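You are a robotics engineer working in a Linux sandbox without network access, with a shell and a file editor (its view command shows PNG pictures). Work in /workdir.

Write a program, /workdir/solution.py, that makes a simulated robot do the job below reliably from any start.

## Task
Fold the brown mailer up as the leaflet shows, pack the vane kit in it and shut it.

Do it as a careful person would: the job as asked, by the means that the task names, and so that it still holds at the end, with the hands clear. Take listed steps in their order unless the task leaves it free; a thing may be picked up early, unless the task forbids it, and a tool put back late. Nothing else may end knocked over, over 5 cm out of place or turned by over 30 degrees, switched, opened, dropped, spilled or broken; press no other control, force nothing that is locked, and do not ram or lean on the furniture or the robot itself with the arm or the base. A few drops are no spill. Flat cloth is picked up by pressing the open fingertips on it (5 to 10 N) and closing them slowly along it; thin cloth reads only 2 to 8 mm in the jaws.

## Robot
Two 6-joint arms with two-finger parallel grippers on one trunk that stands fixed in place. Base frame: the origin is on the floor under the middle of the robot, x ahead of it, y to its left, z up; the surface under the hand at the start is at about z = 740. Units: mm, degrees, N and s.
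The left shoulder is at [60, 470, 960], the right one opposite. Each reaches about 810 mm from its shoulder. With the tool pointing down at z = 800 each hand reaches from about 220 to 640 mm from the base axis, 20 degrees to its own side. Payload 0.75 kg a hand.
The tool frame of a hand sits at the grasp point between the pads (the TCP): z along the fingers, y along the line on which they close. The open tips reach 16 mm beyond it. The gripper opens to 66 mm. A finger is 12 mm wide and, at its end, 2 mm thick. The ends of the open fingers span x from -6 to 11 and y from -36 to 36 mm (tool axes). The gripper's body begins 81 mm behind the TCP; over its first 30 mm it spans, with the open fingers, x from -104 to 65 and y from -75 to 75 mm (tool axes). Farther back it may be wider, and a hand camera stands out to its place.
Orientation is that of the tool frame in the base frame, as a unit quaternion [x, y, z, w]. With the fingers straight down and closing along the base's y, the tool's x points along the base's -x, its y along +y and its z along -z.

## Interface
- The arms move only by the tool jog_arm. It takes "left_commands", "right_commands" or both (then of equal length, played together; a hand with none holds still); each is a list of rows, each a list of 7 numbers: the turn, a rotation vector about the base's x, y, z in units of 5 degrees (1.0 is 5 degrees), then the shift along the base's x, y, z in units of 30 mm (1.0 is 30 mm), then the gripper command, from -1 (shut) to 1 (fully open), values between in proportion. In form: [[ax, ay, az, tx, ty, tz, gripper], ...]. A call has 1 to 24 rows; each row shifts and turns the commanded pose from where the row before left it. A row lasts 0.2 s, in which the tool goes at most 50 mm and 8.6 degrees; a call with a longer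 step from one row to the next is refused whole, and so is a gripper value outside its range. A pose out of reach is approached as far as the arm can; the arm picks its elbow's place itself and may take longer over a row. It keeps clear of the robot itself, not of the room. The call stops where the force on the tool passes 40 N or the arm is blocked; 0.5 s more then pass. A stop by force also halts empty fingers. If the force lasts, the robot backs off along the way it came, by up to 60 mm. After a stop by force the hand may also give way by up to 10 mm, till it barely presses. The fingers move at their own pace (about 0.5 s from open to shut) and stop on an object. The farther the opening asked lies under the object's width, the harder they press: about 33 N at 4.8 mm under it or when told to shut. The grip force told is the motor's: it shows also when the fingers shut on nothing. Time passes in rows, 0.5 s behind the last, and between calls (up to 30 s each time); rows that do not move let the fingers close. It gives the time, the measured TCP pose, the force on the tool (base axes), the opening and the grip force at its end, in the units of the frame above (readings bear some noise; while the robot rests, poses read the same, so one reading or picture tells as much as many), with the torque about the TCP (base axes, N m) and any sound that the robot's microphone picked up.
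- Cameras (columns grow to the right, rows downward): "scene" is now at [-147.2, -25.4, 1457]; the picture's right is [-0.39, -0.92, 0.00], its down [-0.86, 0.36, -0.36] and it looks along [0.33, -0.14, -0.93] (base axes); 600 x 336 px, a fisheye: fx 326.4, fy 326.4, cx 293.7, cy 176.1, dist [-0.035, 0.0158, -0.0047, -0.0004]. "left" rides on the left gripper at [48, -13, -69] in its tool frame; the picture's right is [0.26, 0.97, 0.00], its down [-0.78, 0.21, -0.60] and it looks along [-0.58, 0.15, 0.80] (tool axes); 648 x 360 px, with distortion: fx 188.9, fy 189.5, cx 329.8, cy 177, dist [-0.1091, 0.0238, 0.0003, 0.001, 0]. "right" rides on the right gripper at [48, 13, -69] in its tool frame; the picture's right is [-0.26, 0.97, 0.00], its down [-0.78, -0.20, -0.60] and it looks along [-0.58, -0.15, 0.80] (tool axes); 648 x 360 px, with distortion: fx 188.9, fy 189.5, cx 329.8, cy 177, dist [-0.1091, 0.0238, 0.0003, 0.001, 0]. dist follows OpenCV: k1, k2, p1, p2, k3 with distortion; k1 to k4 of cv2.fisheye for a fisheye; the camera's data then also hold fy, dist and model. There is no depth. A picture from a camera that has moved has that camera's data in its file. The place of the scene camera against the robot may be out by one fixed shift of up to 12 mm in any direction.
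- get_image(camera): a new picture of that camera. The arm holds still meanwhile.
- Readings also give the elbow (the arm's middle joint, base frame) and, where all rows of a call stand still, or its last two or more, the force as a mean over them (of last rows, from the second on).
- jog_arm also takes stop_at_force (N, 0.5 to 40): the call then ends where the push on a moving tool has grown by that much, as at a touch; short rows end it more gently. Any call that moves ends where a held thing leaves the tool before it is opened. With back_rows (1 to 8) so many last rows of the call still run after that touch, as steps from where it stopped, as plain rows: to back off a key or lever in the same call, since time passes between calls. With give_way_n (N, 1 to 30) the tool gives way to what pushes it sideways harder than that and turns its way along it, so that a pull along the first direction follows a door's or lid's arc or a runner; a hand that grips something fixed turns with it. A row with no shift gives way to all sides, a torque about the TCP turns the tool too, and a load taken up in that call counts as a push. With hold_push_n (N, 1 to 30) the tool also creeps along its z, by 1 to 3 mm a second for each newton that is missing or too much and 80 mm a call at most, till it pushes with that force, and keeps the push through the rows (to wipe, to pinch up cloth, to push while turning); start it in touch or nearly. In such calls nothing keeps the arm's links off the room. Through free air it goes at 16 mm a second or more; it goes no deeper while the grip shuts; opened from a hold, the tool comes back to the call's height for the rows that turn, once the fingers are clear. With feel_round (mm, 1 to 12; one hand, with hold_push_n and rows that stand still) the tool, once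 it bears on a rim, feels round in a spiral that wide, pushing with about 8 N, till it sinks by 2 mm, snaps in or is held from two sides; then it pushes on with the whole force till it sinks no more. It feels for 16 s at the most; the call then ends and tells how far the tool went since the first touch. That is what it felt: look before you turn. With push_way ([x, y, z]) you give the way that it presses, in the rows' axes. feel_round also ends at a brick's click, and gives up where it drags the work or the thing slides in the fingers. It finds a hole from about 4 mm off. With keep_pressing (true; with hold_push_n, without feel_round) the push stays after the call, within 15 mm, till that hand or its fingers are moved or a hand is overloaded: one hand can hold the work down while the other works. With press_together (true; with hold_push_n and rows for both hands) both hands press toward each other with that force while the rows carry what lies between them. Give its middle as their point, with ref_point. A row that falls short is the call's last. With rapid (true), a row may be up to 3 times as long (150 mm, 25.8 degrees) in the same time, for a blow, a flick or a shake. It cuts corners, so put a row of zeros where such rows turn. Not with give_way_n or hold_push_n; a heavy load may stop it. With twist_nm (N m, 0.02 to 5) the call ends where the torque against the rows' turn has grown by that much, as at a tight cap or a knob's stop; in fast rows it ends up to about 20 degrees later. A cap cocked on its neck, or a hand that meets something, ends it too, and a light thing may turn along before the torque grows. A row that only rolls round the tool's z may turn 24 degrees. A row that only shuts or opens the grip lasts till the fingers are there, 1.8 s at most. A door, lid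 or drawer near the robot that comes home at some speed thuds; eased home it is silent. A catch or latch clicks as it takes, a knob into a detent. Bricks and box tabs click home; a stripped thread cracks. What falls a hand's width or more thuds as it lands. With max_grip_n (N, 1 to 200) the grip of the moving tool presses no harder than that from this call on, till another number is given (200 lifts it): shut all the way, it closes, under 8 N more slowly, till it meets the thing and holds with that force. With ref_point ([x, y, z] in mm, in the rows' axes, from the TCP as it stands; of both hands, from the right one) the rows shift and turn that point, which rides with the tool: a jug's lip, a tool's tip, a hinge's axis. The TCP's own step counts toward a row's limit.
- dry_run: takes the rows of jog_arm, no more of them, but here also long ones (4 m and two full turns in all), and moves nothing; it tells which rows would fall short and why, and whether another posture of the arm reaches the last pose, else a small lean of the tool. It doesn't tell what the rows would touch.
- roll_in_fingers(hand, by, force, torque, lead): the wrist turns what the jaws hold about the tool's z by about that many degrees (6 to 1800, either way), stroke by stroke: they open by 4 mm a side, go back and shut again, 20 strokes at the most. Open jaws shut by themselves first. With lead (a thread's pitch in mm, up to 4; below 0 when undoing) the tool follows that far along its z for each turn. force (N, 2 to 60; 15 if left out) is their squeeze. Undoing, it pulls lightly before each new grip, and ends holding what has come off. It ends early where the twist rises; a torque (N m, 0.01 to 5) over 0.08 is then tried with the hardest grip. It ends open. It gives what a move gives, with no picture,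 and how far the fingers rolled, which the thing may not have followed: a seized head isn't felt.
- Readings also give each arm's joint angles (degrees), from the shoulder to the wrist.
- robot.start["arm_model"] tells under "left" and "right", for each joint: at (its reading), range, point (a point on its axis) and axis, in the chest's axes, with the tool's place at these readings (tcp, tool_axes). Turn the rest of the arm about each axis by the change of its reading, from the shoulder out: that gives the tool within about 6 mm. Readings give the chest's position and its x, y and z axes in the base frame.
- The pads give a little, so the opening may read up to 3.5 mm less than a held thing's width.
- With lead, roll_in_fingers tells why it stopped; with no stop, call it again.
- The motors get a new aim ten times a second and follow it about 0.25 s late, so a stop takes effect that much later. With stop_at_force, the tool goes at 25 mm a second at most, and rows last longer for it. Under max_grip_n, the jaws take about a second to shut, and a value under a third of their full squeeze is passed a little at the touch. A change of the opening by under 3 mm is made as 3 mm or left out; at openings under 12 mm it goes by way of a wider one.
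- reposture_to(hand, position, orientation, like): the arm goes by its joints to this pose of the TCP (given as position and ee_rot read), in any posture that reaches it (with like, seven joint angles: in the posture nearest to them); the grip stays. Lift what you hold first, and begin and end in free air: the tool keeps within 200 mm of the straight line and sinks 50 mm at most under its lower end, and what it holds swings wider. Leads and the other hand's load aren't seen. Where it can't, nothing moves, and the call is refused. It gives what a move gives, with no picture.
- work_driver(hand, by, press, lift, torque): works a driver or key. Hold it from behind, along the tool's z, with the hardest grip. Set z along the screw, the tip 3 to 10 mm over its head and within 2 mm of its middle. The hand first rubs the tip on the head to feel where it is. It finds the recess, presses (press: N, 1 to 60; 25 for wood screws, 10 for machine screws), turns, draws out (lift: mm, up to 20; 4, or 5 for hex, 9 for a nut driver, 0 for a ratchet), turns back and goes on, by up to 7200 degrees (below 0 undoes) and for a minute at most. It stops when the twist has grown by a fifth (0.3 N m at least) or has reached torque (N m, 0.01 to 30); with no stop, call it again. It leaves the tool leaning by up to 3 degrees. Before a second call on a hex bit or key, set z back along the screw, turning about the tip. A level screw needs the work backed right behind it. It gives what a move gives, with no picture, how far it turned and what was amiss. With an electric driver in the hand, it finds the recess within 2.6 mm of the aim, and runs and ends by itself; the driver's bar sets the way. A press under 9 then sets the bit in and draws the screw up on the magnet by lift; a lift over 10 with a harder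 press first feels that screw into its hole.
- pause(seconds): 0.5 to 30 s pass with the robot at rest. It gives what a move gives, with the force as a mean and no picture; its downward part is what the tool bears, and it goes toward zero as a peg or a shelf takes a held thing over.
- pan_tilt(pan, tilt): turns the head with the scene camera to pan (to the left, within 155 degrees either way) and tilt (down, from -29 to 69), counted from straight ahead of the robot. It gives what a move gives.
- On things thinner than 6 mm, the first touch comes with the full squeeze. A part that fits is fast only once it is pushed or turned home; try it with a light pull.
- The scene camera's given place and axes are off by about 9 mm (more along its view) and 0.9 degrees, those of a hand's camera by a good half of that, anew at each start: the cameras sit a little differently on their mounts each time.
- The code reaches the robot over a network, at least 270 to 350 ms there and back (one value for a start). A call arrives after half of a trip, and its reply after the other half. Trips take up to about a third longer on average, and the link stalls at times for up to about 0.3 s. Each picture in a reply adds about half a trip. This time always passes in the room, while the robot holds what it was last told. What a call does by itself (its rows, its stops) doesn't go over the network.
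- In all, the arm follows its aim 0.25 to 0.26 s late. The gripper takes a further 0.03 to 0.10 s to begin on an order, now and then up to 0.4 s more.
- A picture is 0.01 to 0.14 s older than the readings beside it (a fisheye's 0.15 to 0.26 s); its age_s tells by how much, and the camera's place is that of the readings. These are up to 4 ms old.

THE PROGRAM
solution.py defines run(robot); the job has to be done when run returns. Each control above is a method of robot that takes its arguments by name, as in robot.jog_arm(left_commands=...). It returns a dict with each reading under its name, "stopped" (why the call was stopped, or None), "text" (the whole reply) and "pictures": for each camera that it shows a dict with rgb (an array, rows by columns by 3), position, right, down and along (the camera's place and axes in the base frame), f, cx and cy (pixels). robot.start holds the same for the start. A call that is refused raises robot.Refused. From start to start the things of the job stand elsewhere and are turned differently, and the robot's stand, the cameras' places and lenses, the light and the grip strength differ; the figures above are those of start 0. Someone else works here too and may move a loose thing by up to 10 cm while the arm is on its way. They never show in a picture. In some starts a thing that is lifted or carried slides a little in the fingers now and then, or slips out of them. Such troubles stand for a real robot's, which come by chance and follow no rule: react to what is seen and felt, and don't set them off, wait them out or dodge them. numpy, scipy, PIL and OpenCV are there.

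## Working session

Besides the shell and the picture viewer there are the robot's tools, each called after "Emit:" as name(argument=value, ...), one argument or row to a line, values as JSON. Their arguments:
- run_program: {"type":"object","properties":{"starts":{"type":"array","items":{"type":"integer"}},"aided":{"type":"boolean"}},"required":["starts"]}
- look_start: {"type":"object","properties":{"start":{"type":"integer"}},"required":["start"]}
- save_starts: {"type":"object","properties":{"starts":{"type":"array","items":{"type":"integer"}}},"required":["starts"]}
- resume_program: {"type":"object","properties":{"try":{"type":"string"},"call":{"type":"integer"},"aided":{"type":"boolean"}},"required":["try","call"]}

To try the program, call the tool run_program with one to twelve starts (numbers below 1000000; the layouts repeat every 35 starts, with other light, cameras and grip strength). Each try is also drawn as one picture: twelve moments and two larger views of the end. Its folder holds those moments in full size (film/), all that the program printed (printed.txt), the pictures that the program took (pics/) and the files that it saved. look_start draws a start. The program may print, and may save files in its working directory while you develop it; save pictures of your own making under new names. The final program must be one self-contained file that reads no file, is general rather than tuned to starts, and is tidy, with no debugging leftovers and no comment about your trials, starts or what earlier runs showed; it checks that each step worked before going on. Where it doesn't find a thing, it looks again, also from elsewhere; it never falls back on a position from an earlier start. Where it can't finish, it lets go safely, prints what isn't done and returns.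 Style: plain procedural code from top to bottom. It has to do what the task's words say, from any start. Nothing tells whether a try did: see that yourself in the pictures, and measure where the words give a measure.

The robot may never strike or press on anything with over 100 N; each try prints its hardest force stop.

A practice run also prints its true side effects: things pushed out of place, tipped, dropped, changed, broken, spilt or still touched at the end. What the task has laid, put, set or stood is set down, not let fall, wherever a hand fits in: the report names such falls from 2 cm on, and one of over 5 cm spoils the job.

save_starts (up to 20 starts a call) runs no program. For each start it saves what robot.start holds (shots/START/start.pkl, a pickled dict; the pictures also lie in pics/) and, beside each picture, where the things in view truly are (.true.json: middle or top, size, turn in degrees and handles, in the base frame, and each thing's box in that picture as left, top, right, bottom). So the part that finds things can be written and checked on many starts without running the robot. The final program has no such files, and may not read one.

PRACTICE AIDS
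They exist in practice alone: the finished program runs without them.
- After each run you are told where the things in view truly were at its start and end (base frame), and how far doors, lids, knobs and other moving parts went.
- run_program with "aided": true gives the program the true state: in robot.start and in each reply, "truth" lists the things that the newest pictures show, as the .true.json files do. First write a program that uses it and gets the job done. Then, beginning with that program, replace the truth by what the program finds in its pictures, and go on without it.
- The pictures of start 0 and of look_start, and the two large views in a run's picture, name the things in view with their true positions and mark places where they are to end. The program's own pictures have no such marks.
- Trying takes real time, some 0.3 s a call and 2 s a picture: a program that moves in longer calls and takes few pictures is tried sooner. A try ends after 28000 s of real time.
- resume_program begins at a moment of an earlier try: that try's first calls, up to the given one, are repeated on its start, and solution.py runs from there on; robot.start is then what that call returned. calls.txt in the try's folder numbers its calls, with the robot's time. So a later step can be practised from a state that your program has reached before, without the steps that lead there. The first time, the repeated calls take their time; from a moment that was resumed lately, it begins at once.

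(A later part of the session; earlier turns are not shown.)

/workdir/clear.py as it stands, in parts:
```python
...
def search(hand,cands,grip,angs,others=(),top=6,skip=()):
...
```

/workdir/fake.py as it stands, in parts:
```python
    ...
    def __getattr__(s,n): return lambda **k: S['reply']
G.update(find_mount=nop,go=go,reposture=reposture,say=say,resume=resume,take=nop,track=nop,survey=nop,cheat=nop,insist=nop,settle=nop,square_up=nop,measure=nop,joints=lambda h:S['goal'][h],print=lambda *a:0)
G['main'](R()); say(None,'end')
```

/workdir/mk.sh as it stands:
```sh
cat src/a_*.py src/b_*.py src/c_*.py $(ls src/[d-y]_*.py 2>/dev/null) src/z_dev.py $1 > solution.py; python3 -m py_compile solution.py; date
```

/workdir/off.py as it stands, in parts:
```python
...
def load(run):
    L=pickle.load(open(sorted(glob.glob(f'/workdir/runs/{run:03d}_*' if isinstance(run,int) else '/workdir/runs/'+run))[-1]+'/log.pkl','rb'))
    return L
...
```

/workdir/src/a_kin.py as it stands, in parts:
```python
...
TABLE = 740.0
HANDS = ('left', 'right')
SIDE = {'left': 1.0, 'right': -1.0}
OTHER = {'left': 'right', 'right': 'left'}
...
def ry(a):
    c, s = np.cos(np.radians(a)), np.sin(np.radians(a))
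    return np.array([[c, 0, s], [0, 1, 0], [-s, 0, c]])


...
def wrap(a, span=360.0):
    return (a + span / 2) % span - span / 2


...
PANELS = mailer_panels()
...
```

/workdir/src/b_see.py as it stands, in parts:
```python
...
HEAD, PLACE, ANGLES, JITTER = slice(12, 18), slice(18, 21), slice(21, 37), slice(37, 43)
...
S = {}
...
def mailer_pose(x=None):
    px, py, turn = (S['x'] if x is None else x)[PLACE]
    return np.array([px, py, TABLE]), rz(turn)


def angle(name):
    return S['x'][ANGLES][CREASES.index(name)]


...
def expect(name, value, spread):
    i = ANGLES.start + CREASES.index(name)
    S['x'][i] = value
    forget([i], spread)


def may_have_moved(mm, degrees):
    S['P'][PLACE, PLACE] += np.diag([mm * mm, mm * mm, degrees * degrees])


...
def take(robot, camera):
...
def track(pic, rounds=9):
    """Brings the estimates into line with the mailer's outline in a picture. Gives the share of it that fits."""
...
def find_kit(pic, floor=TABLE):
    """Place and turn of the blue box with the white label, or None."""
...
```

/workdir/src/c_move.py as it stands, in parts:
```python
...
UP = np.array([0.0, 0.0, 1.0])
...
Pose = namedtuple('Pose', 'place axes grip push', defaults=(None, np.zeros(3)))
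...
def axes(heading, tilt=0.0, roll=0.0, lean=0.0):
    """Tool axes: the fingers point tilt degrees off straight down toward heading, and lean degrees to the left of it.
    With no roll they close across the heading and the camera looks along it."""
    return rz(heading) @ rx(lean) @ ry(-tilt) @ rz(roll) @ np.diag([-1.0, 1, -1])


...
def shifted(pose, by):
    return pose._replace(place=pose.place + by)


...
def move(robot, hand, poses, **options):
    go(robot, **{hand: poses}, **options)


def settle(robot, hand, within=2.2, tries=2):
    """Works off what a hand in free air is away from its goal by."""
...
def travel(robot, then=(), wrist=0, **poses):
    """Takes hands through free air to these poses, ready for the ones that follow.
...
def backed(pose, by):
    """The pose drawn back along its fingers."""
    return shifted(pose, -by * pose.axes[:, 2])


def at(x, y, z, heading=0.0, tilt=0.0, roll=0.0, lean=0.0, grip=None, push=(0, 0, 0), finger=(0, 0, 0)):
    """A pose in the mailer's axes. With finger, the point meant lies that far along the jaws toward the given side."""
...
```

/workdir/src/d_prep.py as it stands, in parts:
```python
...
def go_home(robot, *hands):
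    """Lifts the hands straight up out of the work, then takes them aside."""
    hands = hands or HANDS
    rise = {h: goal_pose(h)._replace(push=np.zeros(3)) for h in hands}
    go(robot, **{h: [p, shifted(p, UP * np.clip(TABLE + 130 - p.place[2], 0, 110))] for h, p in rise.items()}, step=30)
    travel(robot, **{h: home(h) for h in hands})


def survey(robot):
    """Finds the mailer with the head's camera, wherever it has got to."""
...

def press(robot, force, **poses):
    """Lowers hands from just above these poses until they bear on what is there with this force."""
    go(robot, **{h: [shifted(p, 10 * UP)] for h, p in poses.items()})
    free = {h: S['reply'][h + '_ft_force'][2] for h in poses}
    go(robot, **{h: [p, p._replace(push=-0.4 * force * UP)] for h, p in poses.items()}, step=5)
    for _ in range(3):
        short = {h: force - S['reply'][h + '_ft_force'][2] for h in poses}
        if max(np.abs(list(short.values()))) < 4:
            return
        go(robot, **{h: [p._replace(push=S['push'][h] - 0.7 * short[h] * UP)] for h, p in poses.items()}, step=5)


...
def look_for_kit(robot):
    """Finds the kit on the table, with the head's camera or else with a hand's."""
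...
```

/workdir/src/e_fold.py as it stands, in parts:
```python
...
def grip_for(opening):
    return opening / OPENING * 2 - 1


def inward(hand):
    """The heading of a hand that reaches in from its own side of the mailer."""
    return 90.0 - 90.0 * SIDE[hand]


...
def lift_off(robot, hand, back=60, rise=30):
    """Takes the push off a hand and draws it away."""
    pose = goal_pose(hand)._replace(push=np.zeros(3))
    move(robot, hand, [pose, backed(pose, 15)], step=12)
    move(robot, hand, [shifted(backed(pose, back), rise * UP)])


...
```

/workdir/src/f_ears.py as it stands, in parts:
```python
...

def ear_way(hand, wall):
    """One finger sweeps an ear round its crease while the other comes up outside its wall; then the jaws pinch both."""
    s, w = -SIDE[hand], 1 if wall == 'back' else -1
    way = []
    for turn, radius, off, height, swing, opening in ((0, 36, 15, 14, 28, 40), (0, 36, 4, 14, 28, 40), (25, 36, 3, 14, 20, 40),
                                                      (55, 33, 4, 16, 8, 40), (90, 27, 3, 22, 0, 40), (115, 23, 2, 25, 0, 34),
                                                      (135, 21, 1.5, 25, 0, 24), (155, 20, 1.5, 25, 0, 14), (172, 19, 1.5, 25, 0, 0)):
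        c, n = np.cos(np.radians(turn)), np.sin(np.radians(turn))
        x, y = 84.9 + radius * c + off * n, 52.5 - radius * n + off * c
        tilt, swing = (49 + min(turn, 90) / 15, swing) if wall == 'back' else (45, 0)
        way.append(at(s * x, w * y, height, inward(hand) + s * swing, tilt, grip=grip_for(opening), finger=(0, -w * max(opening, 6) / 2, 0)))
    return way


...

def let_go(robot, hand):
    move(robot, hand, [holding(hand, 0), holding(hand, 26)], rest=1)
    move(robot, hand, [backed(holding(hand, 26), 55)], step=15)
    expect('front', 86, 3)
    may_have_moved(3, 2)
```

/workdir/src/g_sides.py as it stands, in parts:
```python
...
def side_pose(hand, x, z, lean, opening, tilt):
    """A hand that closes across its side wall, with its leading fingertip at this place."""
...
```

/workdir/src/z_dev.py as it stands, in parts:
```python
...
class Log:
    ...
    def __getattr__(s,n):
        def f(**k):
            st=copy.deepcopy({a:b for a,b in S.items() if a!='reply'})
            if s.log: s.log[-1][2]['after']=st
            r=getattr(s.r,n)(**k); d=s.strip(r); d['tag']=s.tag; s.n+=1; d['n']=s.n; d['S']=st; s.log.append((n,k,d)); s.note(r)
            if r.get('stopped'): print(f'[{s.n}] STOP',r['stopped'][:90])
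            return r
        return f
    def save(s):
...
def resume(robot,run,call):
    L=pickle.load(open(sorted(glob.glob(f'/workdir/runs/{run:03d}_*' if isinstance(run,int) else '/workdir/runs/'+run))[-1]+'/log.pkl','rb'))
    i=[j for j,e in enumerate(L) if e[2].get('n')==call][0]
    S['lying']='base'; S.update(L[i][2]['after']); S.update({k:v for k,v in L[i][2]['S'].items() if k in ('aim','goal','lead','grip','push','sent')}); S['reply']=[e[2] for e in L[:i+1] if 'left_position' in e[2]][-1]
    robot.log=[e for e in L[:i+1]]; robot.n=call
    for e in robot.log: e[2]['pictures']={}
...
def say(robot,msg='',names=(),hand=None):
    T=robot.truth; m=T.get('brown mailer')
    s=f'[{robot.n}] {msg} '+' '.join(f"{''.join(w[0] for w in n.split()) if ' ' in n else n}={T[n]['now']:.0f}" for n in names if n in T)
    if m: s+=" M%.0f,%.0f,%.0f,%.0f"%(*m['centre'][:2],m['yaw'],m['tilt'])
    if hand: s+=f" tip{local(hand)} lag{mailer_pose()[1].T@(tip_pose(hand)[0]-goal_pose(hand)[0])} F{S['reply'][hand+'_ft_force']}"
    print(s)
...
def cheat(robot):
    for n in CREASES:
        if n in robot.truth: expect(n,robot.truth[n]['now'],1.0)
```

```bash
cd /workdir && sed -n 8,20p runs/059_start9/printed.txt | cut -c1-190; python3 - <<'EOF'
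import pickle
L=pickle.load(open('/workdir/runs/059_start9/log.pkl','rb'))
base=set(L[-30][2])
for n,k,d in L:
    t=d.get('text','')
    for l in t.splitlines():
        if any(w in l.lower() for w in ('click','sound','thud','heard','micro')): print(d.get('n'),l)
import json
for t in L[-1][2]['truth']: print(t)
EOF
```

```text
[299] 46.5 lo=91 lt=90 li=23 lfe=99 lbe=97 front=90 back=84 M384,-6,-91,0 tip[-70.4  14.7  38.6] lag[1.5 2.  3.1] F[-0.8, 2.8, 4.8]
[300]  21.7 1.4 [] lo=90 lt=91 li=68 lfe=94 lbe=92 M385,-6,-92,0 tip[-79.4  15.8  27.5] lag[0.6 3.2 3.5] F[-0.2, 3.5, 3.5]
[301] pinch 8.8 25.2 [] lo=90 lt=69 li=111 lfe=90 lbe=90 M385,-6,-92,0 tip[-85.1  15.   26.4] lag[0.2 2.4 1.4] F[-0.3, 1.3, 4.8]
[302] 14 8.8 14.2 [] lo=90 lt=70 li=110 lfe=90 lbe=90 M385,-6,-92,0 tip[-85.4  15.1  26.5] lag[-0.2  2.4  1.5] F[0.7, -0.7, 0.3]
[303] down 8.8 15.1 [] lo=90 lt=71 li=109 lfe=90 lbe=90 M385,-6,-92,0 tip[-85.5  15.   26.8] lag[-0.3  2.4  1.8] F[5.8, -2.3, 12.8]
[304] 10 8.8 10.8 [] lo=90 lt=73 li=107 lfe=90 lbe=90 M385,-6,-92,0 tip[-85.7  14.9  26.4] lag[-0.5  2.2  1.4] F[3.3, 1.8, 0.7]
[305] down 8.8 10.7 [] lo=90 lt=75 li=105 lfe=90 lbe=90 M385,-6,-91,0 tip[-85.9  14.6  26.2] lag[-0.6  1.9  1.2] F[5.4, -3.3, 10.4]
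[306] 7 9.1 6.8 [] lo=90 lt=76 li=104 lfe=90 lbe=90 M385,-5,-91,0 tip[-86.5  13.5  25.4] lag[-1.3  0.8  0.4] F[4.0, -0.9, 0.5]
[307] down 9.4 8.3 [] lo=90 lt=78 li=103 lfe=90 lbe=90 M385,-5,-91,0 tip[-86.5  12.8  24.5] lag[-1.2  0.1 -0.5] F[4.6, -0.5, 9.2]
[309] open lo=90 lt=78 li=101 lfe=90 lbe=89 front=90 back=85 M385,-5,-91,0 tip[-84.9   9.   21.1] lag[ 0.4 -3.6 -3.9] F[-0.1, 1.7, -1.1]
[310] off lo=90 lt=78 li=101 lfe=90 lbe=89 front=90 back=85 M385,-5,-91,0 tip[-85.7   8.6  75.3] lag[-0.5 -4.1 -9.7] F[0.7, 0.1, -2.7]
[318] [387.4  -4.  -91.8]  front=90 back=84 lo=90 lt=78 li=101 ro=1 rt=-0 ri=0 M385,-5,-91,0
0.900497512437811 [386.9  -2.7 -91.5] 89.01952983009983
{'name': 'brown mailer', 'centre': [384.0, -3.0, 741.0], 'size': [176.0, 105.0, 3.0], 'yaw': -90.0, 'tilt': 0, 'foot_top_z': [740.0, 743.0]}
{'name': 'vane kit', 'centre': [476.0, -335.0, 753.0], 'size': [86.0, 48.0, 26.0], 'yaw': -155.0, 'tilt': 0, 'foot_top_z': [740.0, 766.0]}
{'name': 'brown mailer inside', 'top': [388.0, -3.0, 743.0], 'size': [132.0, 78.0], 'yaw': -90.0}
{'name': 'brown mailer right lid wing', 'centre': [444.0, -99.0, 846.0], 'handles': [[444.0, -116.0, 857.0]], 'moves': 'turns', 'axis': [-0.07, 0.0, -1.0], 'pivot': [444.0, -80.0, 844.0], 'now': -0.3, 'shut_open': [90.0, 0.0]}
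{'name': 'brown mailer left lid wing', 'centre': [445.0, 93.0, 846.0], 'handles': [[447.0, 110.0, 857.0]], 'moves': 'turns', 'axis': [0.07, 0.0, 1.0], 'pivot': [445.0, 74.0, 844.0], 'now': -0.9, 'shut_open': [90.0, 0.0]}
{'name': 'brown mailer right wall top', 'centre': [384.0, -88.0, 795.0], 'moves': 'turns', 'axis': [-1.0, 0.01, 0.0], 'pivot': [383.0, -92.0, 795.0], 'now': 77.6, 'shut_open': [90.0, 0.0]}
{'name': 'brown mailer left wall top', 'centre': [385.0, 82.0, 795.0], 'moves': 'turns', 'axis': [1.0, -0.01, 0.0], 'pivot': [385.0, 86.0, 795.0], 'now': 78.0, 'shut_open': [90.0, 0.0]}
{'name': 'brown mailer right outer wall', 'centre': [383.0, -91.0, 768.0], 'moves': 'turns', 'axis': [-1.0, 0.01, 0.0], 'pivot': [383.0, -91.0, 741.0], 'now': 89.6, 'shut_open': [90.0, 0.0]}
{'name': 'brown mailer right front ear', 'centre': [354.0, -88.0, 766.0], 'handles': [[372.0, -88.0, 762.0]], 'moves': 'turns', 'axis': [0.01, 0.0, 1.0], 'pivot': [331.0, -87.0, 769.0], 'now': 89.5, 'shut_open': [90.0, 0.0]}
{'name': 'brown mailer right inner wall', 'centre': [384.0, -84.0, 770.0], 'handles': [[384.0, -84.0, 752.0]], 'moves': 'turns', 'axis': [-1.0, 0.01, 0.0], 'pivot': [384.0, -85.0, 796.0], 'now': 101.5, 'shut_open': [90.0, 0.0]}
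{'name': 'brown mailer left outer wall', 'centre': [385.0, 86.0, 768.0], 'moves': 'turns', 'axis': [1.0, -0.01, 0.0], 'pivot': [385.0, 85.0, 741.0], 'now': 89.6, 'shut_open': [90.0, 0.0]}
{'name': 'brown mailer right back ear', 'centre': [415.0, -88.0, 768.0], 'handles': [[397.0, -88.0, 766.0]], 'moves': 'turns', 'axis': [-0.08, 0.0, -1.0], 'pivot': [438.0, -88.0, 769.0], 'now': 89.4, 'shut_open': [90.0, 0.0]}
{'name': 'brown mailer left inner wall', 'centre': [385.0, 79.0, 770.0], 'handles': [[385.0, 78.0, 752.0]], 'moves': 'turns', 'axis': [1.0, -0.01, 0.0], 'pivot': [385.0, 79.0, 796.0], 'now': 101.1, 'shut_open': [90.0, 0.0]}
{'name': 'brown mailer tuck flap', 'centre': [450.0, -3.0, 919.0], 'handles': [[451.0, -3.0, 934.0]], 'moves': 'turns', 'axis': [-0.01, -1.0, 0.0], 'pivot': [448.0, -3.0, 896.0], 'now': 0.1, 'shut_open': [90.0, 0.0]}
{'name': 'brown mailer lid', 'centre': [444.0, -3.0, 845.0], 'moves': 'turns', 'axis': [-0.01, -1.0, 0.0], 'pivot': [441.0, -3.0, 794.0], 'now': 0.3, 'shut_open': [90.0, 0.0]}
{'name': 'brown mailer front wall', 'centre': [332.0, -2.0, 768.0], 'moves': 'turns', 'axis': [0.01, 1.0, 0.0], 'pivot': [332.0, -2.0, 741.0], 'now': 90.8, 'shut_open': [90.0, 0.0]}
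```

View /workdir/runs/059_start9/film.png

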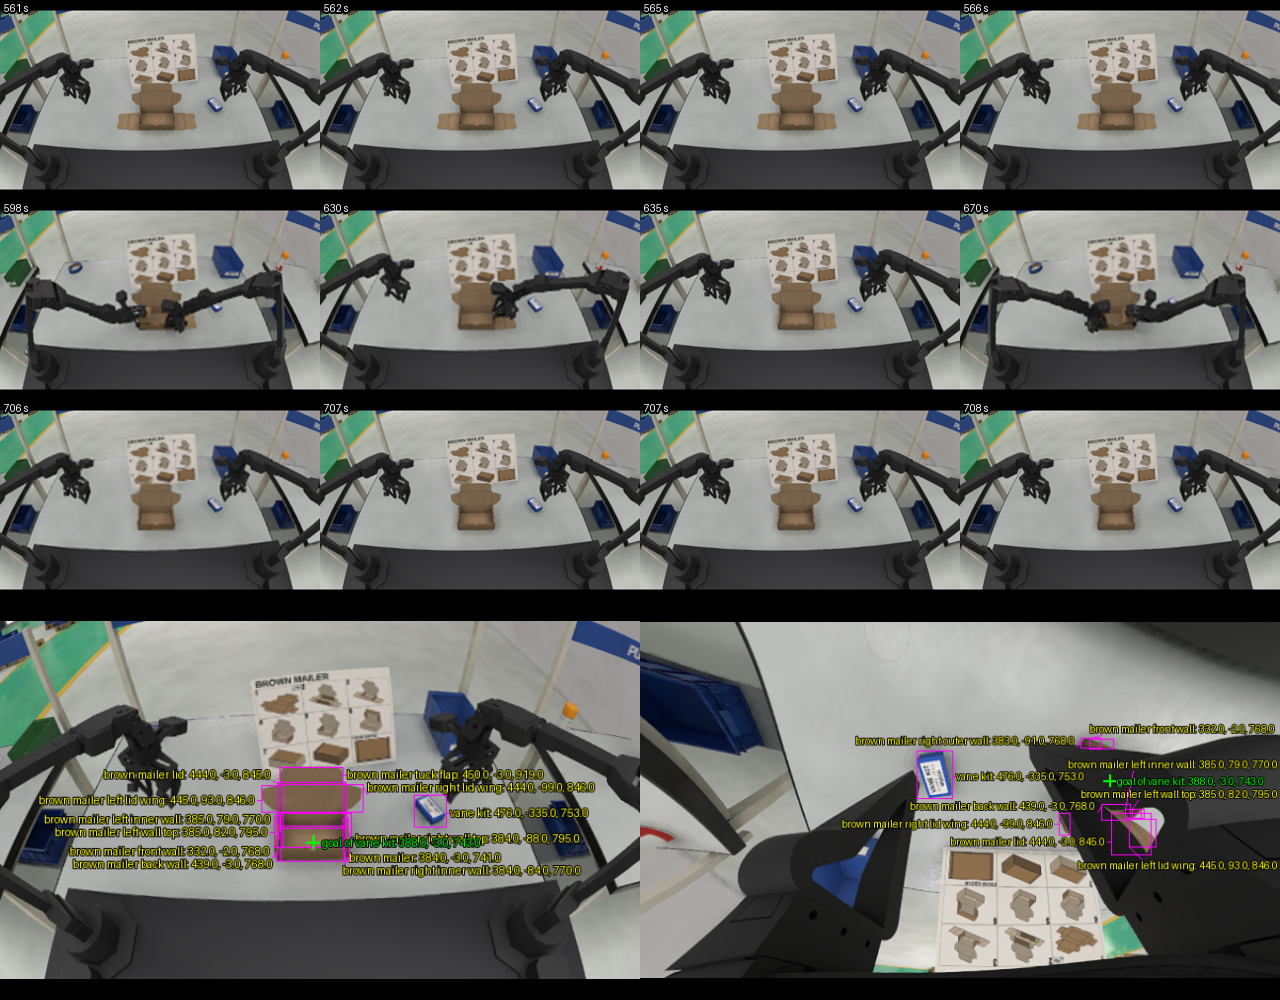

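```bash
cd /workdir && cat > src/h_pack.py <<'EOF'


# ---------------------------------------------------------------- the kit

def seat_tabs(robot, hand):
    """Presses on a side wall's top, which drives its tabs into the slots."""
    s = -SIDE[hand]
    top = at(s * 83.5, -4, 57, inward(hand), 4, 0, -16 * s, grip=-1.0)
    travel(robot, then=[top], **{hand: shifted(top, [-25, 0, 50])})
    press(robot, 24, **{hand: top})
    say(robot, 'pressed', [f'{hand} top', f'{hand} inner'], hand=hand)
    S['reply'] = robot.pause(seconds=4)
    say(robot, 'pressed', [f'{hand} top', f'{hand} inner'], hand=hand)
    lift_off(robot, hand, 40, 0)
    say(robot, 'off', [f'{hand} top', f'{hand} inner'], hand=hand)


def steady(robot, hand):
    """Bears on the outer edge of a side wall's top, which keeps the mailer still and leaves its inside free."""
    top = side_pose(hand, 85.5, 57.5, 45, 0, 0)
    travel(robot, then=[top], **{hand: shifted(backed(top, 40), 30 * UP)})
    may_have_moved(2, 1)
    print(track(take(robot, hand)), S['x'][PLACE])
    press(robot, 12, **{hand: side_pose(hand, 85.5, 57.5, 45, 0, 0)})
    say(robot, 'steady', hand=hand)


def kit_pose(kit, height, grip=1.0):
    """The right hand over the kit, closing across its width."""
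    heading = 90 + wrap(kit[2] - 90, 180)
    return Pose(np.r_[kit[:2], TABLE + height], axes(heading, 15), grip)


def pick_kit(robot):
    kit = look_for_kit(robot)
    travel(robot, then=[kit_pose(kit, 10), packing(4, 15)], right=kit_pose(kit, 90))
    kit = find_kit(take(robot, 'right'))
    print(kit, robot.truth.get('vane kit'))
    move(robot, 'right', [kit_pose(kit, 45)])
    settle(robot, 'right', 1.5)
    move(robot, 'right', [kit_pose(kit, 10)], step=13)
    settle(robot, 'right')
    move(robot, 'right', [kit_pose(kit, 10, -1.0)], rest=1, max_grip_n=15)
    say(robot, f"kit {S['reply']['right_gripper_width']}", hand='right')
    move(robot, 'right', [kit_pose(kit, 100, -1.0)], step=15)


def packing(y, z, grip=None, lean=5):
    return at(8, y, z, 180, 15, 0, -lean, grip=grip)


def pack_kit(robot):
    pick_kit(robot)
    travel(robot, then=[packing(4, 15)], right=packing(-25, 100, -1.0))
    say(robot, f"over {S['reply']['right_gripper_width']}", ['lid', 'back'], hand='right')
    take(robot, 'right')
    move(robot, 'right', [packing(-20, 78), packing(3, 72)], step=13)
    settle(robot, 'right')
    say(robot, 'above', ['lid', 'back'], hand='right')
    move(robot, 'right', [packing(3, 15), packing(3, 15)._replace(push=-3 * UP)], step=8)
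    say(robot, f"down {robot.truth.get('vane kit')}", ['lid', 'back'], hand='right')
    move(robot, 'right', [packing(3, 15, grip_for(56))], rest=1, max_grip_n=200)
    move(robot, 'right', [packing(3, 40), packing(-3, 62), packing(-25, 85)], step=12)
    say(robot, f"out {robot.truth.get('vane kit')}", ['lid', 'back'], hand='right')
EOF
cat > e20.py <<'EOF'
WIDTH=2.5
FAKE={'front':90,'back':86,'front ear':90,'back ear':90,'outer':90,'top':80,'inner':100}
SIDES=[f'{h} {w}' for h in HANDS for w in ('outer','top','inner')]
def look(robot,names):
    go_home(robot); take(robot,'scene'); cheat(robot); survey(robot); say(robot,f"{S['x'][PLACE]} ",names)
def main(robot):
    resume(robot,"059_start9",354)
    look(robot,['front','back']+SIDES)
    if angle('left outer')<80: return
    for h in HANDS: seat_tabs(robot,h); go_home(robot,h)
    look(robot,['front','back']+SIDES)
    steady(robot,'left')
    pack_kit(robot)
    lift_off(robot,'left'); look(robot,['front','back','lid']+SIDES)
EOF
python3 - <<'EOF'
s=open('/workdir/fake.py').read()
s=s.replace("G.update(find_mount=nop,","G.update(look_for_kit=lambda r:np.array([476,-335,-155.]),find_kit=lambda *a:np.array([476,-335,-155.]),find_mount=nop,")
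open('/workdir/fake.py','w').write(s)
s=open('/workdir/src/z_dev.py').read()
s=s.replace("            return r\n","            for l in r.get('text','').splitlines():\n                if re.search('click|thud|sound|hear|crack',l): print(f'[{s.n}] SOUND',l)\n            return r\n")
open('/workdir/src/z_dev.py','w').write(s)
EOF
python3 fake.py e20.py "[386,0,-90]"; sh mk.sh e20.py
```

```text
over 2.5             r.box=15:rail/tuck
above                r.box=6:rail/tuck
down None            r.box=6:rail/lid
out None             r.box=5:rail/lid
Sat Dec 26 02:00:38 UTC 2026
```

Emit:
resume_program(
  try="059_start9",
  call=354,
  aided=true,
)

```text
start 9: the program ran to its end; ended at 798 s after 49 calls; force stops 0; side effects: none; picture: runs/060_start9/film.png
truly, at the start (base frame, mm): brown mailer middle [349.0, 27.0, 741.0], turned -67.0 degrees; vane kit middle [481.0, -197.0, 753.0], turned -141.0 degrees; brown mailer inside top [352.0, 29.0, 743.0], turned -67.0 degrees; brown mailer right front ear middle [319.0, -102.0, 741.0], turned to -0.0 degrees (shut 90.0, open 0.0); brown mailer left outer wall middle [304.0, 133.0, 741.0], turned to -0.0 degrees (shut 90.0, open 0.0); brown mailer left wall top middle [292.0, 160.0, 741.0], turned to 0.0 degrees (shut 90.0, open 0.0); brown mailer left back ear middle [378.0, 156.0, 741.0], turned to 0.0 degrees (shut 90.0, open 0.0); brown mailer left inner wall middle [281.0, 187.0, 741.0], turned to 0.0 degrees (shut 90.0, open 0.0); brown mailer right wall top middle [405.0, -106.0, 741.0], turned to 0.0 degrees (shut 90.0, open 0.0); brown mailer right inner wall middle [416.0, -133.0, 741.0], turned to 0.0 degrees (shut 90.0, open 0.0); brown mailer right outer wall middle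 [393.0, -79.0, 741.0], turned to -0.0 degrees (shut 90.0, open 0.0); brown mailer left front ear middle [235.0, 96.0, 741.0], turned to -0.0 degrees (shut 90.0, open 0.0); brown mailer back wall middle [422.0, 58.0, 741.0], turned to -0.0 degrees (shut 90.0, open 0.0); brown mailer front wall middle [276.0, -4.0, 741.0], turned to 0.0 degrees (shut 90.0, open 0.0); brown mailer left lid wing middle [456.0, 177.0, 741.0], turned to 0.0 degrees (shut 90.0, open 0.0); brown mailer right back ear middle [462.0, -42.0, 741.0], turned to 0.0 degrees (shut 90.0, open 0.0)
truly, at the end (base frame, mm): brown mailer middle [388.0, -1.0, 741.0], turned -87.0 degrees; vane kit middle [389.0, -7.0, 756.0], turned -90.0 degrees; brown mailer inside top [392.0, -1.0, 743.0], turned -87.0 degrees; brown mailer left lid wing middle [438.0, 98.0, 846.0], turned to -0.8 degrees (shut 90.0, open 0.0); brown mailer right lid wing middle [449.0, -94.0, 846.0], turned to -1.3 degrees (shut 90.0, open 0.0); brown mailer left wall top middle [383.0, 84.0, 795.0], turned to 85.2 degrees (shut 90.0, open 0.0); brown mailer right wall top middle [393.0, -86.0, 795.0], turned to 85.7 degrees (shut 90.0, open 0.0); brown mailer right front ear middle [363.0, -88.0, 767.0], turned to 89.4 degrees (shut 90.0, open 0.0); brown mailer left outer wall middle [383.0, 87.0, 768.0], turned to 89.5 degrees (shut 90.0, open 0.0); brown mailer left inner wall middle [383.0, 80.0, 769.0], turned to 94.0 degrees (shut 90.0, open 0.0); brown mailer right inner wall middle [392.0, -82.0, 769.0], turned to 93.5 degrees (shut 90.0, open 0.0); brown mailer right back ear middle [423.0, -84.0, 767.0], turned to 89.4 degrees (shut 90.0, open 0.0); brown mailer tuck flap middle [446.0, 2.0, 919.0], turned to 0.1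 degrees (shut 90.0, open 0.0); brown mailer lid middle [443.0, 2.0, 845.0], turned to -1.5 degrees (shut 90.0, open 0.0); brown mailer front wall middle [335.0, -4.0, 768.0], turned to 89.1 degrees (shut 90.0, open 0.0); brown mailer back wall middle [441.0, 2.0, 768.0], turned to 89.0 degrees (shut 90.0, open 0.0)
truly, parts that move: brown mailer right front ear turns from 90 (shut) to 0 (open) degrees: -0 at the start, -0 to 90.8 on the way, 89.4 at the end; brown mailer left outer wall turns from 90 (shut) to 0 (open) degrees: -0 at the start, -0 to 90.8 on the way, 89.5 at the end; brown mailer left wall top turns from 90 (shut) to 0 (open) degrees: 0 at the start, -0.2 to 91.4 on the way, 85.2 at the end; brown mailer left back ear turns from 90 (shut) to 0 (open) degrees: 0 at the start, 0 to 97.2 on the way, 89.4 at the end; brown mailer left inner wall turns from 90 (shut) to 0 (open) degrees: 0 at the start, 0 to 110.9 on the way, 94 at the end; brown mailer right wall top turns from 90 (shut) to 0 (open) degrees: 0 at the start, -0.1 to 97.6 on the way, 85.7 at the end; brown mailer right inner wall turns from 90 (shut) to 0 (open) degrees: 0 at the start, 0 to 109.7 on the way, 93.5 at the end; brown mailer right outer wall turns from 90 (shut) to 0 (open) degrees: -0 at the start, -0 to 90.5 on the way, 89.5 at the end
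[358] [386.2  -2.3 -90.9]  lo=90 lt=78 li=101 ro=90 rt=78 ri=102 M384,-3,-90,0
[361] SOUND heard: click, click
[362] pressed lt=86 li=95 M384,-3,-90,0 tip[-84.6  -4.5  57.2] lag[-1.1 -0.5  0.2] F[0.5, -1.3, 23.6]
[363] pressed lt=86 li=94 M384,-3,-90,0 tip[-84.7  -4.5  57.1] lag[-1.2 -0.5  0.1] F[0.0, -0.3, 25.4]
[365] off lt=85 li=94 M382,-1,-90,0 tip[-89.  -18.3  83.2] lag[ -2.7  -3.3 -12.2] F[2.6, -3.9, -2.2]
[370] SOUND heard: click, click
[371] pressed rt=87 ri=94 M382,-1,-90,0 tip[83.4 -4.9 55.5] lag[-0.1 -0.9 -1.5] F[1.0, 3.3, 24.3]
[372] pressed rt=87 ri=93 M382,-1,-90,0 tip[83.8 -4.8 55.5] lag[ 0.3 -0.8 -1.5] F[1.6, 2.1, 26.6]
[374] off rt=86 ri=93 M382,-2,-90,0 tip[ 85.9 -15.1  92.6] lag[-0.4 -0.1 -2.7] F[3.2, 4.8, -1.9]
[380] [384.   -1.  -90.9]  front=91 back=89 lo=90 lt=85 li=94 ro=90 rt=86 ri=93 M382,-2,-90,0
0.9609375 [384.6  -0.8 -90.9]
[384] steady  M382,-2,-90,0 tip[-84.9   0.3  57.2] lag[ 0.6  0.3 -0.3] F[-4.4, 4.3, 9.2]
[ 474.8 -335.3   23.7] {'name': 'vane kit', 'centre': [476.0, -335.0, 753.0], 'size': [86.0, 48.0, 26.0], 'yaw': -155.0, 'tilt': 0, 'foot_top_z': [740.0, 766.0]}
[390] kit 47.6  M383,-2,-90,0 tip[333.7  94.7   8.6] lag[ 0.5 -0.5 -1.4] F[-1.4, -0.4, 5.0]
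[392] over 47.6 lid=-0 back=90 M389,-5,-87,1 tip[  8.7 -25.5  96.5] lag[ 0.7 -0.5 -3.5] F[-3.0, -5.0, -2.4]
[394] above lid=-6 back=89 M389,-4,-87,1 tip[ 8.   2.1 70.4] lag[ 0.  -0.9 -1.6] F[-5.1, -5.0, -0.8]
[395] down {'name': 'vane kit', 'centre': [389.0, -10.0, 762.0], 'size': [86.0, 48.0, 26.0], 'yaw': -89.0, 'tilt': 5, 'foot_top_z': [746.0, 778.0]} lid=-8 back=88 M390,-4,-86,0 tip[ 8.3  5.1 16.5] lag[0.3 2.1 1.5] F[1.6, 1.7, 7.6]
[397] out {'name': 'vane kit', 'centre': [389.0, -10.0, 756.0], 'size': [86.0, 48.0, 26.0], 'yaw': -90.0, 'tilt': 0, 'foot_top_z': [743.0, 769.0]} lid=-2 back=89 M388,-4,-87,0 tip[ 11.3 -24.1  75.9] lag[ 3.3  0.9 -9.1] F[4.0, 4.4, -1.3]
[403] [388.7  -0.4 -87.3]  front=89 back=89 lid=-2 lo=90 lt=85 li=94 ro=90 rt=86 ri=94 M388,-1,-87,0
```

```bash
cd /workdir && python3 - <<'EOF'
s=open('src/f_ears.py').read()
a=s.index('def ear_way'); b=s.index('def let_go')
s=s[:a]+'''# a flap's turn; the sweeping fingertip's radius, distance from the flap and height over an ear's foot; swing, opening
SWEEP = ((0, 36, 15, 14, 28, 40), (0, 36, 4, 14, 28, 40), (25, 36, 3, 14, 20, 40), (55, 33, 4, 16, 8, 40), (90, 27, 3, 22, 0, 40),
         (115, 23, 2, 25, 0, 34), (135, 21, 1.5, 25, 0, 24), (155, 20, 1.5, 25, 0, 14), (172, 19, 1.5, 25, 0, 0))


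def flap_way(hand, flap):
    """One finger sweeps an ear or a wing round its crease while the other comes up behind the panel that it hangs on;
    then the jaws pinch both."""
    s, w = -SIDE[hand], -1 if flap == 'front ear' else 1
    way = []
    for turn, radius, off, height, swing, opening in SWEEP:
        crease, tilt = 84.9, 49 + min(turn, 90) / 15
        if flap == 'front ear':
            tilt, swing = 45, 0
        elif flap == 'wing':
            crease, tilt, radius, height = 77.1, 62, min(radius, 33), 112
        c, n = np.cos(np.radians(turn)), np.sin(np.radians(turn))
        x, y = crease + radius * c + off * n, 52.5 - radius * n + off * c
        way.append(at(s * x, w * y, height, inward(hand) + s * swing, tilt, grip=grip_for(opening),
                      finger=(0, -w * max(opening, 6) / 2, 0)))
    return way


def fold_flap(robot, hand, flap, seconds):
    name = f'{hand} {flap}'
    wall = PANELS[name][0]
    way = flap_way(hand, flap)
    travel(robot, then=way, **{hand: shifted(backed(way[0], 50), 20 * UP)})
    print(track(take(robot, hand)), S['x'][PLACE], angle(wall), angle(name))
    way = flap_way(hand, flap)
    move(robot, hand, [backed(way[0], 35), way[0]], step=15)
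    W = [wall, name]
    for part in (way[1:5], way[5:]):
        move(robot, hand, part, step=6)
        say(robot, f"{S['reply'][hand + '_gripper_width']}", W, hand=hand)
    if seconds:
        S['reply'] = robot.pause(seconds=seconds)
    expect(name, 92, 8)
    move(robot, hand, way[-2:3:-1] + [backed(way[4], 25)], step=10)
    move(robot, hand, [backed(way[4], 60)])
    say(robot, 'done', W, hand=hand)


'''+s[b:]
open('src/f_ears.py','w').write(s)
s=open('src/h_pack.py').read()
s=s.replace("def steady(robot, hand):","def steady(robot, hand, force):").replace("press(robot, 12,","press(robot, force,")
s=s.replace("    travel(robot, then=[packing(4, 15)], right=packing(-25, 100, -1.0))\n","    over = packing(-25, 100, -1.0)\n    travel(robot, then=[over, packing(4, 15)], right=shifted(over, [0, -200, 0]))\n    move(robot, 'right', [over])\n")
open('src/h_pack.py','w').write(s)
EOF
cat > src/i_lid.py <<'EOF'


# ---------------------------------------------------------------- the lid

def fold_wing(robot, hand):
    """The other hand holds the lid from above meanwhile."""
    holder = OTHER[hand]

    def astride(opening):
        return at(SIDE[holder] * 12, 52.5, 137, inward(holder), 27, grip=grip_for(opening))

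    travel(robot, then=[astride(0)], **{holder: shifted(backed(astride(44), 95), [-10, 0, 0])})
    may_have_moved(2, 1)
    print(track(take(robot, holder)), S['x'][PLACE], angle('back'), angle('lid'))
    move(robot, holder, [backed(astride(44), 90), astride(36)], step=15)
    settle(robot, holder)
    move(robot, holder, [astride(0)], rest=2)
    move(robot, holder, [astride(0)._replace(push=-5 * UP)], step=6)
    say(robot, f"lid held {S['reply'][holder + '_gripper_width']}", ['back', 'lid', 'tuck'], hand=holder)
    fold_flap(robot, hand, 'wing', 0)
    move(robot, holder, [astride(0), astride(30)], rest=1)
    move(robot, holder, [backed(astride(30), 95)], step=15)
    may_have_moved(3, 2)


# lid and tuck flap; the fingertip's radius on the flap and its distance from it; the hand's lean and tilt
SHUT = ((0, 0, 30, 22, 45, -12), (0, 0, 30, 8, 45, -12), (20, 6, 30, 7, 40, -10), (45, 12, 31, 5, 25, -5), (68, 17, 33, 3, 10, 0),
        (84, 22, 34, 2, 3, 3), (83, 42, 34, 3, 0, 12), (80, 60, 34, 4, 0, 20), (75, 74, 33, 4.5, 0, 25), (68, 87, 33, 4.5, 0, 27),
        (60, 99, 33, 5, 0, 28), (55, 109, 33, 5, 0, 28), (62, 108, 32, 5, 0, 28), (70, 102, 30, 5, 0, 28))


def shut_way():
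    """A fingertip on the tuck flap lowers the lid, bends the flap over the front wall's edge and leads it in behind it."""
    origin, frame = mailer_pose()
    way = []
    for lid, tuck, radius, off, lean, tilt in SHUT:
        turns = np.radians(np.cumsum([90 + lid, tuck, -90]))
        y, z = [53, 54.25] + np.array([np.cos(turns), np.sin(turns)]) @ [101.6, radius, off]
        way.append(Pose(origin + frame @ [lean / 3, y, z], frame @ ry(lean) @ axes(90, tilt), -1.0))
    return way


def shut_lid(robot):
    W = ['front', 'back', 'lid', 'tuck', 'left wing', 'right wing']
    way = shut_way()
    travel(robot, then=way, right=shifted(way[0], [0, -150, 20]))
    print(track(take(robot, 'right')), S['x'][PLACE], angle('back'), angle('lid'))
    way = shut_way()
    move(robot, 'right', [shifted(way[0], [0, -100, 20]), way[0]])
    for part in (way[1:4], way[4:6], way[6:8], way[8:10], way[10:11], way[11:12], way[12:13], way[13:]):
        move(robot, 'right', part, step=7)
        say(robot, '', W, hand='right')
    move(robot, 'right', [backed(way[-1], 30), at(0, -50, 110, 90, 10), at(0, -25, 100, 90, 5)], step=12)
    say(robot, 'free', W, hand='right')
    take(robot, 'right')
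    move(robot, 'right', [at(0, -25, 85, 90, 5), at(0, -30, 66, 90, 5)], step=8)
    say(robot, '', W, hand='right')
    press(robot, 12, right=at(0, -30, 55, 90, 5))
    say(robot, 'pressed', W, hand='right')
    S['reply'] = robot.pause(seconds=8)
    lift_off(robot, 'right', 40, 0)
    say(robot, 'free', W, hand='right')
    for name, value in (('lid', 88), ('tuck', 90)):
        expect(name, value, 4)
EOF
cat > e21.py <<'EOF'
WIDTH=2.5
FAKE={'front':90,'back':89,'front ear':90,'back ear':90,'outer':90,'top':86,'inner':94}
W=['front','back','lid','tuck','left wing','right wing']
def look(robot,names):
    go_home(robot); take(robot,'scene'); cheat(robot); survey(robot); say(robot,f"{S['x'][PLACE]} ",names)
def main(robot):
    resume(robot,"060_start9",403)
    look(robot,W)
    fold_wing(robot,'right'); go_home(robot)
    fold_wing(robot,'left'); look(robot,W)
    steady(robot,'left',22)
    shut_lid(robot)
    lift_off(robot,'left'); look(robot,W)
    robot.pause(seconds=20); look(robot,W)
EOF
python3 fake.py e21.py "[388,0,-87]"; sh mk.sh e21.py
```

```text
lid held 2.5         l.box=8:cam/tuck
lid held 2.5         l.box=8:cam/tuck r.box=8:cam/tuck
[388.   0. -87.]     r.box=8:cam/tuck
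                     r.box=19:d405/tuck
free                 hands=32:rail/rail
                     hands=26:rail/rail r.box=7:d405/tuck
pressed              hands=26:rail/rail r.box=7:d405/tuck
free                 hands=26:rail/rail r.box=7:d405/tuck
[388.   0. -87.]     hands=29:rail/rail
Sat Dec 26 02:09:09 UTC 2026
```

```bash
cd /workdir && python3 - <<'EOF'
s=open('src/i_lid.py').read()
s=s.replace("""    def astride(opening):
        return at(SIDE[holder] * 12, 52.5, 137, inward(holder), 27, grip=grip_for(opening))
""","""    def astride(opening, rise=0):
        return at(SIDE[holder] * (12 - rise / 2), 52.5, 143 + rise, inward(holder), 20 + rise / 4, grip=grip_for(opening))
""").replace("shifted(backed(astride(44), 95), [-10, 0, 0])","astride(44, 80)").replace("backed(astride(44), 90)","astride(44, 75)").replace("backed(astride(30), 95)","astride(30, 80)")
s=s.replace("at(0, -50, 110","at(15, -50, 110").replace("at(0, -25","at(15, -25").replace("at(0, -30","at(15, -30")
open('src/i_lid.py','w').write(s)
EOF
python3 fake.py e21.py "[388,0,-87]"; sh mk.sh e21.py
```

```text
lid held 2.5         l.box=9:cam/tuck
lid held 2.5         l.box=9:cam/tuck r.box=9:cam/tuck
[388.   0. -87.]     r.box=9:cam/tuck
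                     r.box=19:d405/tuck
                     r.box=7:d405/tuck
pressed              r.box=6:d405/tuck
free                 r.box=7:d405/tuck
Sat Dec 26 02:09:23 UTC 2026
```

Emit:
resume_program(
  try="060_start9",
  call=403,
  aided=true,
)

```text
start 9: the program ran to its end; ended at 946 s after 74 calls; force stops 0; side effects: vk box left dust is still touched; vk box left roll is still touched; picture: runs/061_start9/film.png
truly, at the start (base frame, mm): brown mailer middle [349.0, 27.0, 741.0], turned -67.0 degrees; vane kit middle [481.0, -197.0, 753.0], turned -141.0 degrees; brown mailer inside top [352.0, 29.0, 743.0], turned -67.0 degrees; brown mailer right front ear middle [319.0, -102.0, 741.0], turned to -0.0 degrees (shut 90.0, open 0.0); brown mailer left outer wall middle [304.0, 133.0, 741.0], turned to -0.0 degrees (shut 90.0, open 0.0); brown mailer left wall top middle [292.0, 160.0, 741.0], turned to 0.0 degrees (shut 90.0, open 0.0); brown mailer left back ear middle [378.0, 156.0, 741.0], turned to 0.0 degrees (shut 90.0, open 0.0); brown mailer left inner wall middle [281.0, 187.0, 741.0], turned to 0.0 degrees (shut 90.0, open 0.0); brown mailer right wall top middle [405.0, -106.0, 741.0], turned to 0.0 degrees (shut 90.0, open 0.0); brown mailer right inner wall middle [416.0, -133.0, 741.0], turned to 0.0 degrees (shut 90.0, open 0.0); brown mailer right outer wall middle [393.0, -79.0, 741.0], turned to -0.0 degrees (shut 90.0, open 0.0); brown mailer left front ear middle [235.0, 96.0, 741.0], turned to -0.0 degrees (shut 90.0, open 0.0); brown mailer back wall middle [422.0, 58.0, 741.0], turned to -0.0 degrees (shut 90.0, open 0.0); brown mailer front wall middle [276.0, -4.0, 741.0], turned to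 0.0 degrees (shut 90.0, open 0.0); brown mailer left lid wing middle [456.0, 177.0, 741.0], turned to 0.0 degrees (shut 90.0, open 0.0); brown mailer right back ear middle [462.0, -42.0, 741.0], turned to 0.0 degrees (shut 90.0, open 0.0)
truly, at the end (base frame, mm): brown mailer middle [353.0, 379.0, 881.0], turned -155.0 degrees; vane kit middle [343.0, 360.0, 847.0], turned -155.0 degrees; brown mailer inside top [356.0, 376.0, 881.0], turned -155.0 degrees; brown mailer left lid wing middle [334.0, 297.0, 964.0], turned to 113.4 degrees (shut 90.0, open 0.0); brown mailer left wall top middle [343.0, 341.0, 974.0], turned to 76.4 degrees (shut 90.0, open 0.0); brown mailer left inner wall middle [355.0, 362.0, 966.0], turned to 102.6 degrees (shut 90.0, open 0.0); brown mailer left outer wall middle [357.0, 364.0, 973.0], turned to 89.5 degrees (shut 90.0, open 0.0); brown mailer lid middle [331.0, 277.0, 895.0], turned to 23.4 degrees (shut 90.0, open 0.0); brown mailer tuck flap middle [272.0, 236.0, 911.0], turned to 3.3 degrees (shut 90.0, open 0.0); brown mailer back wall middle [384.0, 329.0, 880.0], turned to 89.6 degrees (shut 90.0, open 0.0); brown mailer front wall middle [296.0, 384.0, 892.0], turned to 90.5 degrees (shut 90.0, open 0.0); brown mailer right lid wing middle [304.0, 285.0, 820.0], turned to 87.6 degrees (shut 90.0, open 0.0); brown mailer right wall top middle [310.0, 326.0, 808.0], turned to 85.4 degrees (shut 90.0, open 0.0); brown mailer right inner wall middle [323.0, 348.0, 806.0], turned to 94.7 degrees (shut 90.0, open 0.0); brown mailer right back ear middle [349.0, 334.0, 799.0], turned to 89.4 degrees (shut 90.0, open 0.0); brown mailer right front ear middle [299.0, 366.0, 806.0], turned to 89.5 degrees (shut 90.0, open 0.0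)
truly, parts that move: brown mailer right front ear turns from 90 (shut) to 0 (open) degrees: -0 at the start, -0 to 89.5 on the way, 89.5 at the end; brown mailer left outer wall turns from 90 (shut) to 0 (open) degrees: -0 at the start, -0 to 90.5 on the way, 89.5 at the end; brown mailer left wall top turns from 90 (shut) to 0 (open) degrees: 0 at the start, 0 to 94.7 on the way, 76.4 at the end; brown mailer left back ear turns from 90 (shut) to 0 (open) degrees: 0 at the start, 0 to 89.5 on the way, 89.5 at the end; brown mailer left inner wall turns from 90 (shut) to 0 (open) degrees: 0 at the start, 0 to 102.6 on the way, 102.6 at the end; brown mailer right wall top turns from 90 (shut) to 0 (open) degrees: 0 at the start, 0 to 87.1 on the way, 85.4 at the end; brown mailer right inner wall turns from 90 (shut) to 0 (open) degrees: 0 at the start, 0 to 101.5 on the way, 94.7 at the end; brown mailer right outer wall turns from 90 (shut) to 0 (open) degrees: -0 at the start, -0 to 90 on the way, 89.5 at the end
e lid=-0 rw=92 M388,3,-87,0 tip[132.1  44.6 132.2] lag[-1.  -0.9 -8. ] F[3.5, 1.6, -2.5]
0.9351351351351351 [388.5   2.4 -88.2] 89.68090054390824 -1.3813231723807935
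[428] lid held 1.8 back=90 lid=1 tuck=0 M388,3,-87,0 tip[-13.5  53.  142.3] lag[-1.5  0.5 -0.7] F[-0.9, -0.6, 7.4]
0.7686567164179104 [386.7   3.4 -87.8] -1.2504725454568046 -0.9619179263513693
[432] 39.9 lid=1 lw=86 M388,3,-87,0 tip[-82.8  48.7 109.1] lag[-2.7  3.2 -2.9] F[4.8, 0.6, -3.3]
[433] 3.5 lid=1 lw=172 M389,-1,-87,1 tip[-62.2  55.6 113. ] lag[-3.7  4.2  1. ] F[-7.8, 11.8, 3.4]
[435] done lid=0 lw=92 M389,-1,-87,0 tip[-132.1   47.1  141.1] lag[1.  1.6 0.9] F[3.7, -1.6, -2.8]
[441] [389.9  -0.5 -87.2]  front=90 back=90 lid=0 tuck=0 lw=92 rw=92 M389,-1,-87,0
0.943089430894309 [388.8  -0.8 -87.8]
[446] steady  M389,-1,-87,0 tip[-82.7   0.3  56.9] lag[ 2.8  0.3 -0.6] F[-1.9, -0.2, 21.5]
0.9590443686006825 [390.2  -0.2 -87.5] 89.63376698011456 0.3031166385422878
[450]  front=90 back=91 lid=46 tuck=2 lw=92 rw=92 M389,-1,-87,0 tip[ 10.2 -41.1 143.6] lag[ 1.9  1.  -3.6] F[6.0, 4.2, 0.8]
[451]  front=90 back=91 lid=86 tuck=2 lw=92 rw=92 M389,-1,-87,0 tip[ -0.6 -79.7  59.3] lag[-1.6  1.6  1.9] F[-2.3, -5.6, 1.6]
[452]  front=91 back=90 lid=88 tuck=16 lw=92 rw=92 M389,-1,-87,0 tip[ -0.5 -78.3  50. ] lag[-0.5 -6.3  1.6] F[-1.8, 1.8, 3.8]
[453]  front=91 back=91 lid=87 tuck=5 lw=92 rw=92 M389,-1,-87,0 tip[ -1.9 -63.7  60.2] lag[-1.9 -4.4 -4.1] F[0.2, 3.1, -1.6]
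[454]  front=91 back=91 lid=81 tuck=4 lw=92 rw=92 M389,-1,-87,0 tip[ -2.2 -53.1  73.3] lag[-2.2 -1.6 -2.7] F[-0.4, 2.0, -2.0]
[455]  front=91 back=91 lid=78 tuck=4 lw=92 rw=92 M389,-1,-87,0 tip[ -1.2 -46.5  78.1] lag[-1.2 -2.4 -4.1] F[-0.2, -0.1, -1.6]
[456]  front=91 back=91 lid=81 tuck=4 lw=92 rw=92 M389,-1,-87,0 tip[ -0.4 -47.7  71.6] lag[-0.4 -0.5  0.3] F[0.4, 1.3, 1.9]
[457]  front=91 back=91 lid=86 tuck=4 lw=92 rw=92 M389,-1,-87,0 tip[  0.3 -51.9  61.1] lag[ 0.3 -0.3  1.2] F[1.8, 1.1, 2.7]
[458] free front=91 back=91 lid=61 tuck=3 lw=92 rw=92 M389,-1,-87,0 tip[ 12.5 -26.2 100. ] lag[-2.5 -1.2  0. ] F[-3.6, -5.8, 0.0]
[460]  front=91 back=91 lid=82 tuck=3 lw=92 rw=92 M389,-1,-87,0 tip[ 14.9 -31.1  65.7] lag[-0.1 -1.1 -0.3] F[0.9, 0.2, 3.6]
[462] pressed front=90 back=91 lid=88 tuck=1 lw=92 rw=92 M389,-1,-87,0 tip[ 15.  -32.1  56.5] lag[-0.  -2.1  1.5] F[-1.7, -4.4, 13.0]
[465] free front=90 back=91 lid=68 tuck=1 lw=92 rw=92 M389,-1,-87,0 tip[ 13.1 -34.1  90.1] lag[-1.9 -0.7 -4.8] F[1.4, -0.6, -2.5]
TROUBLE the mailer is not to be seen
```

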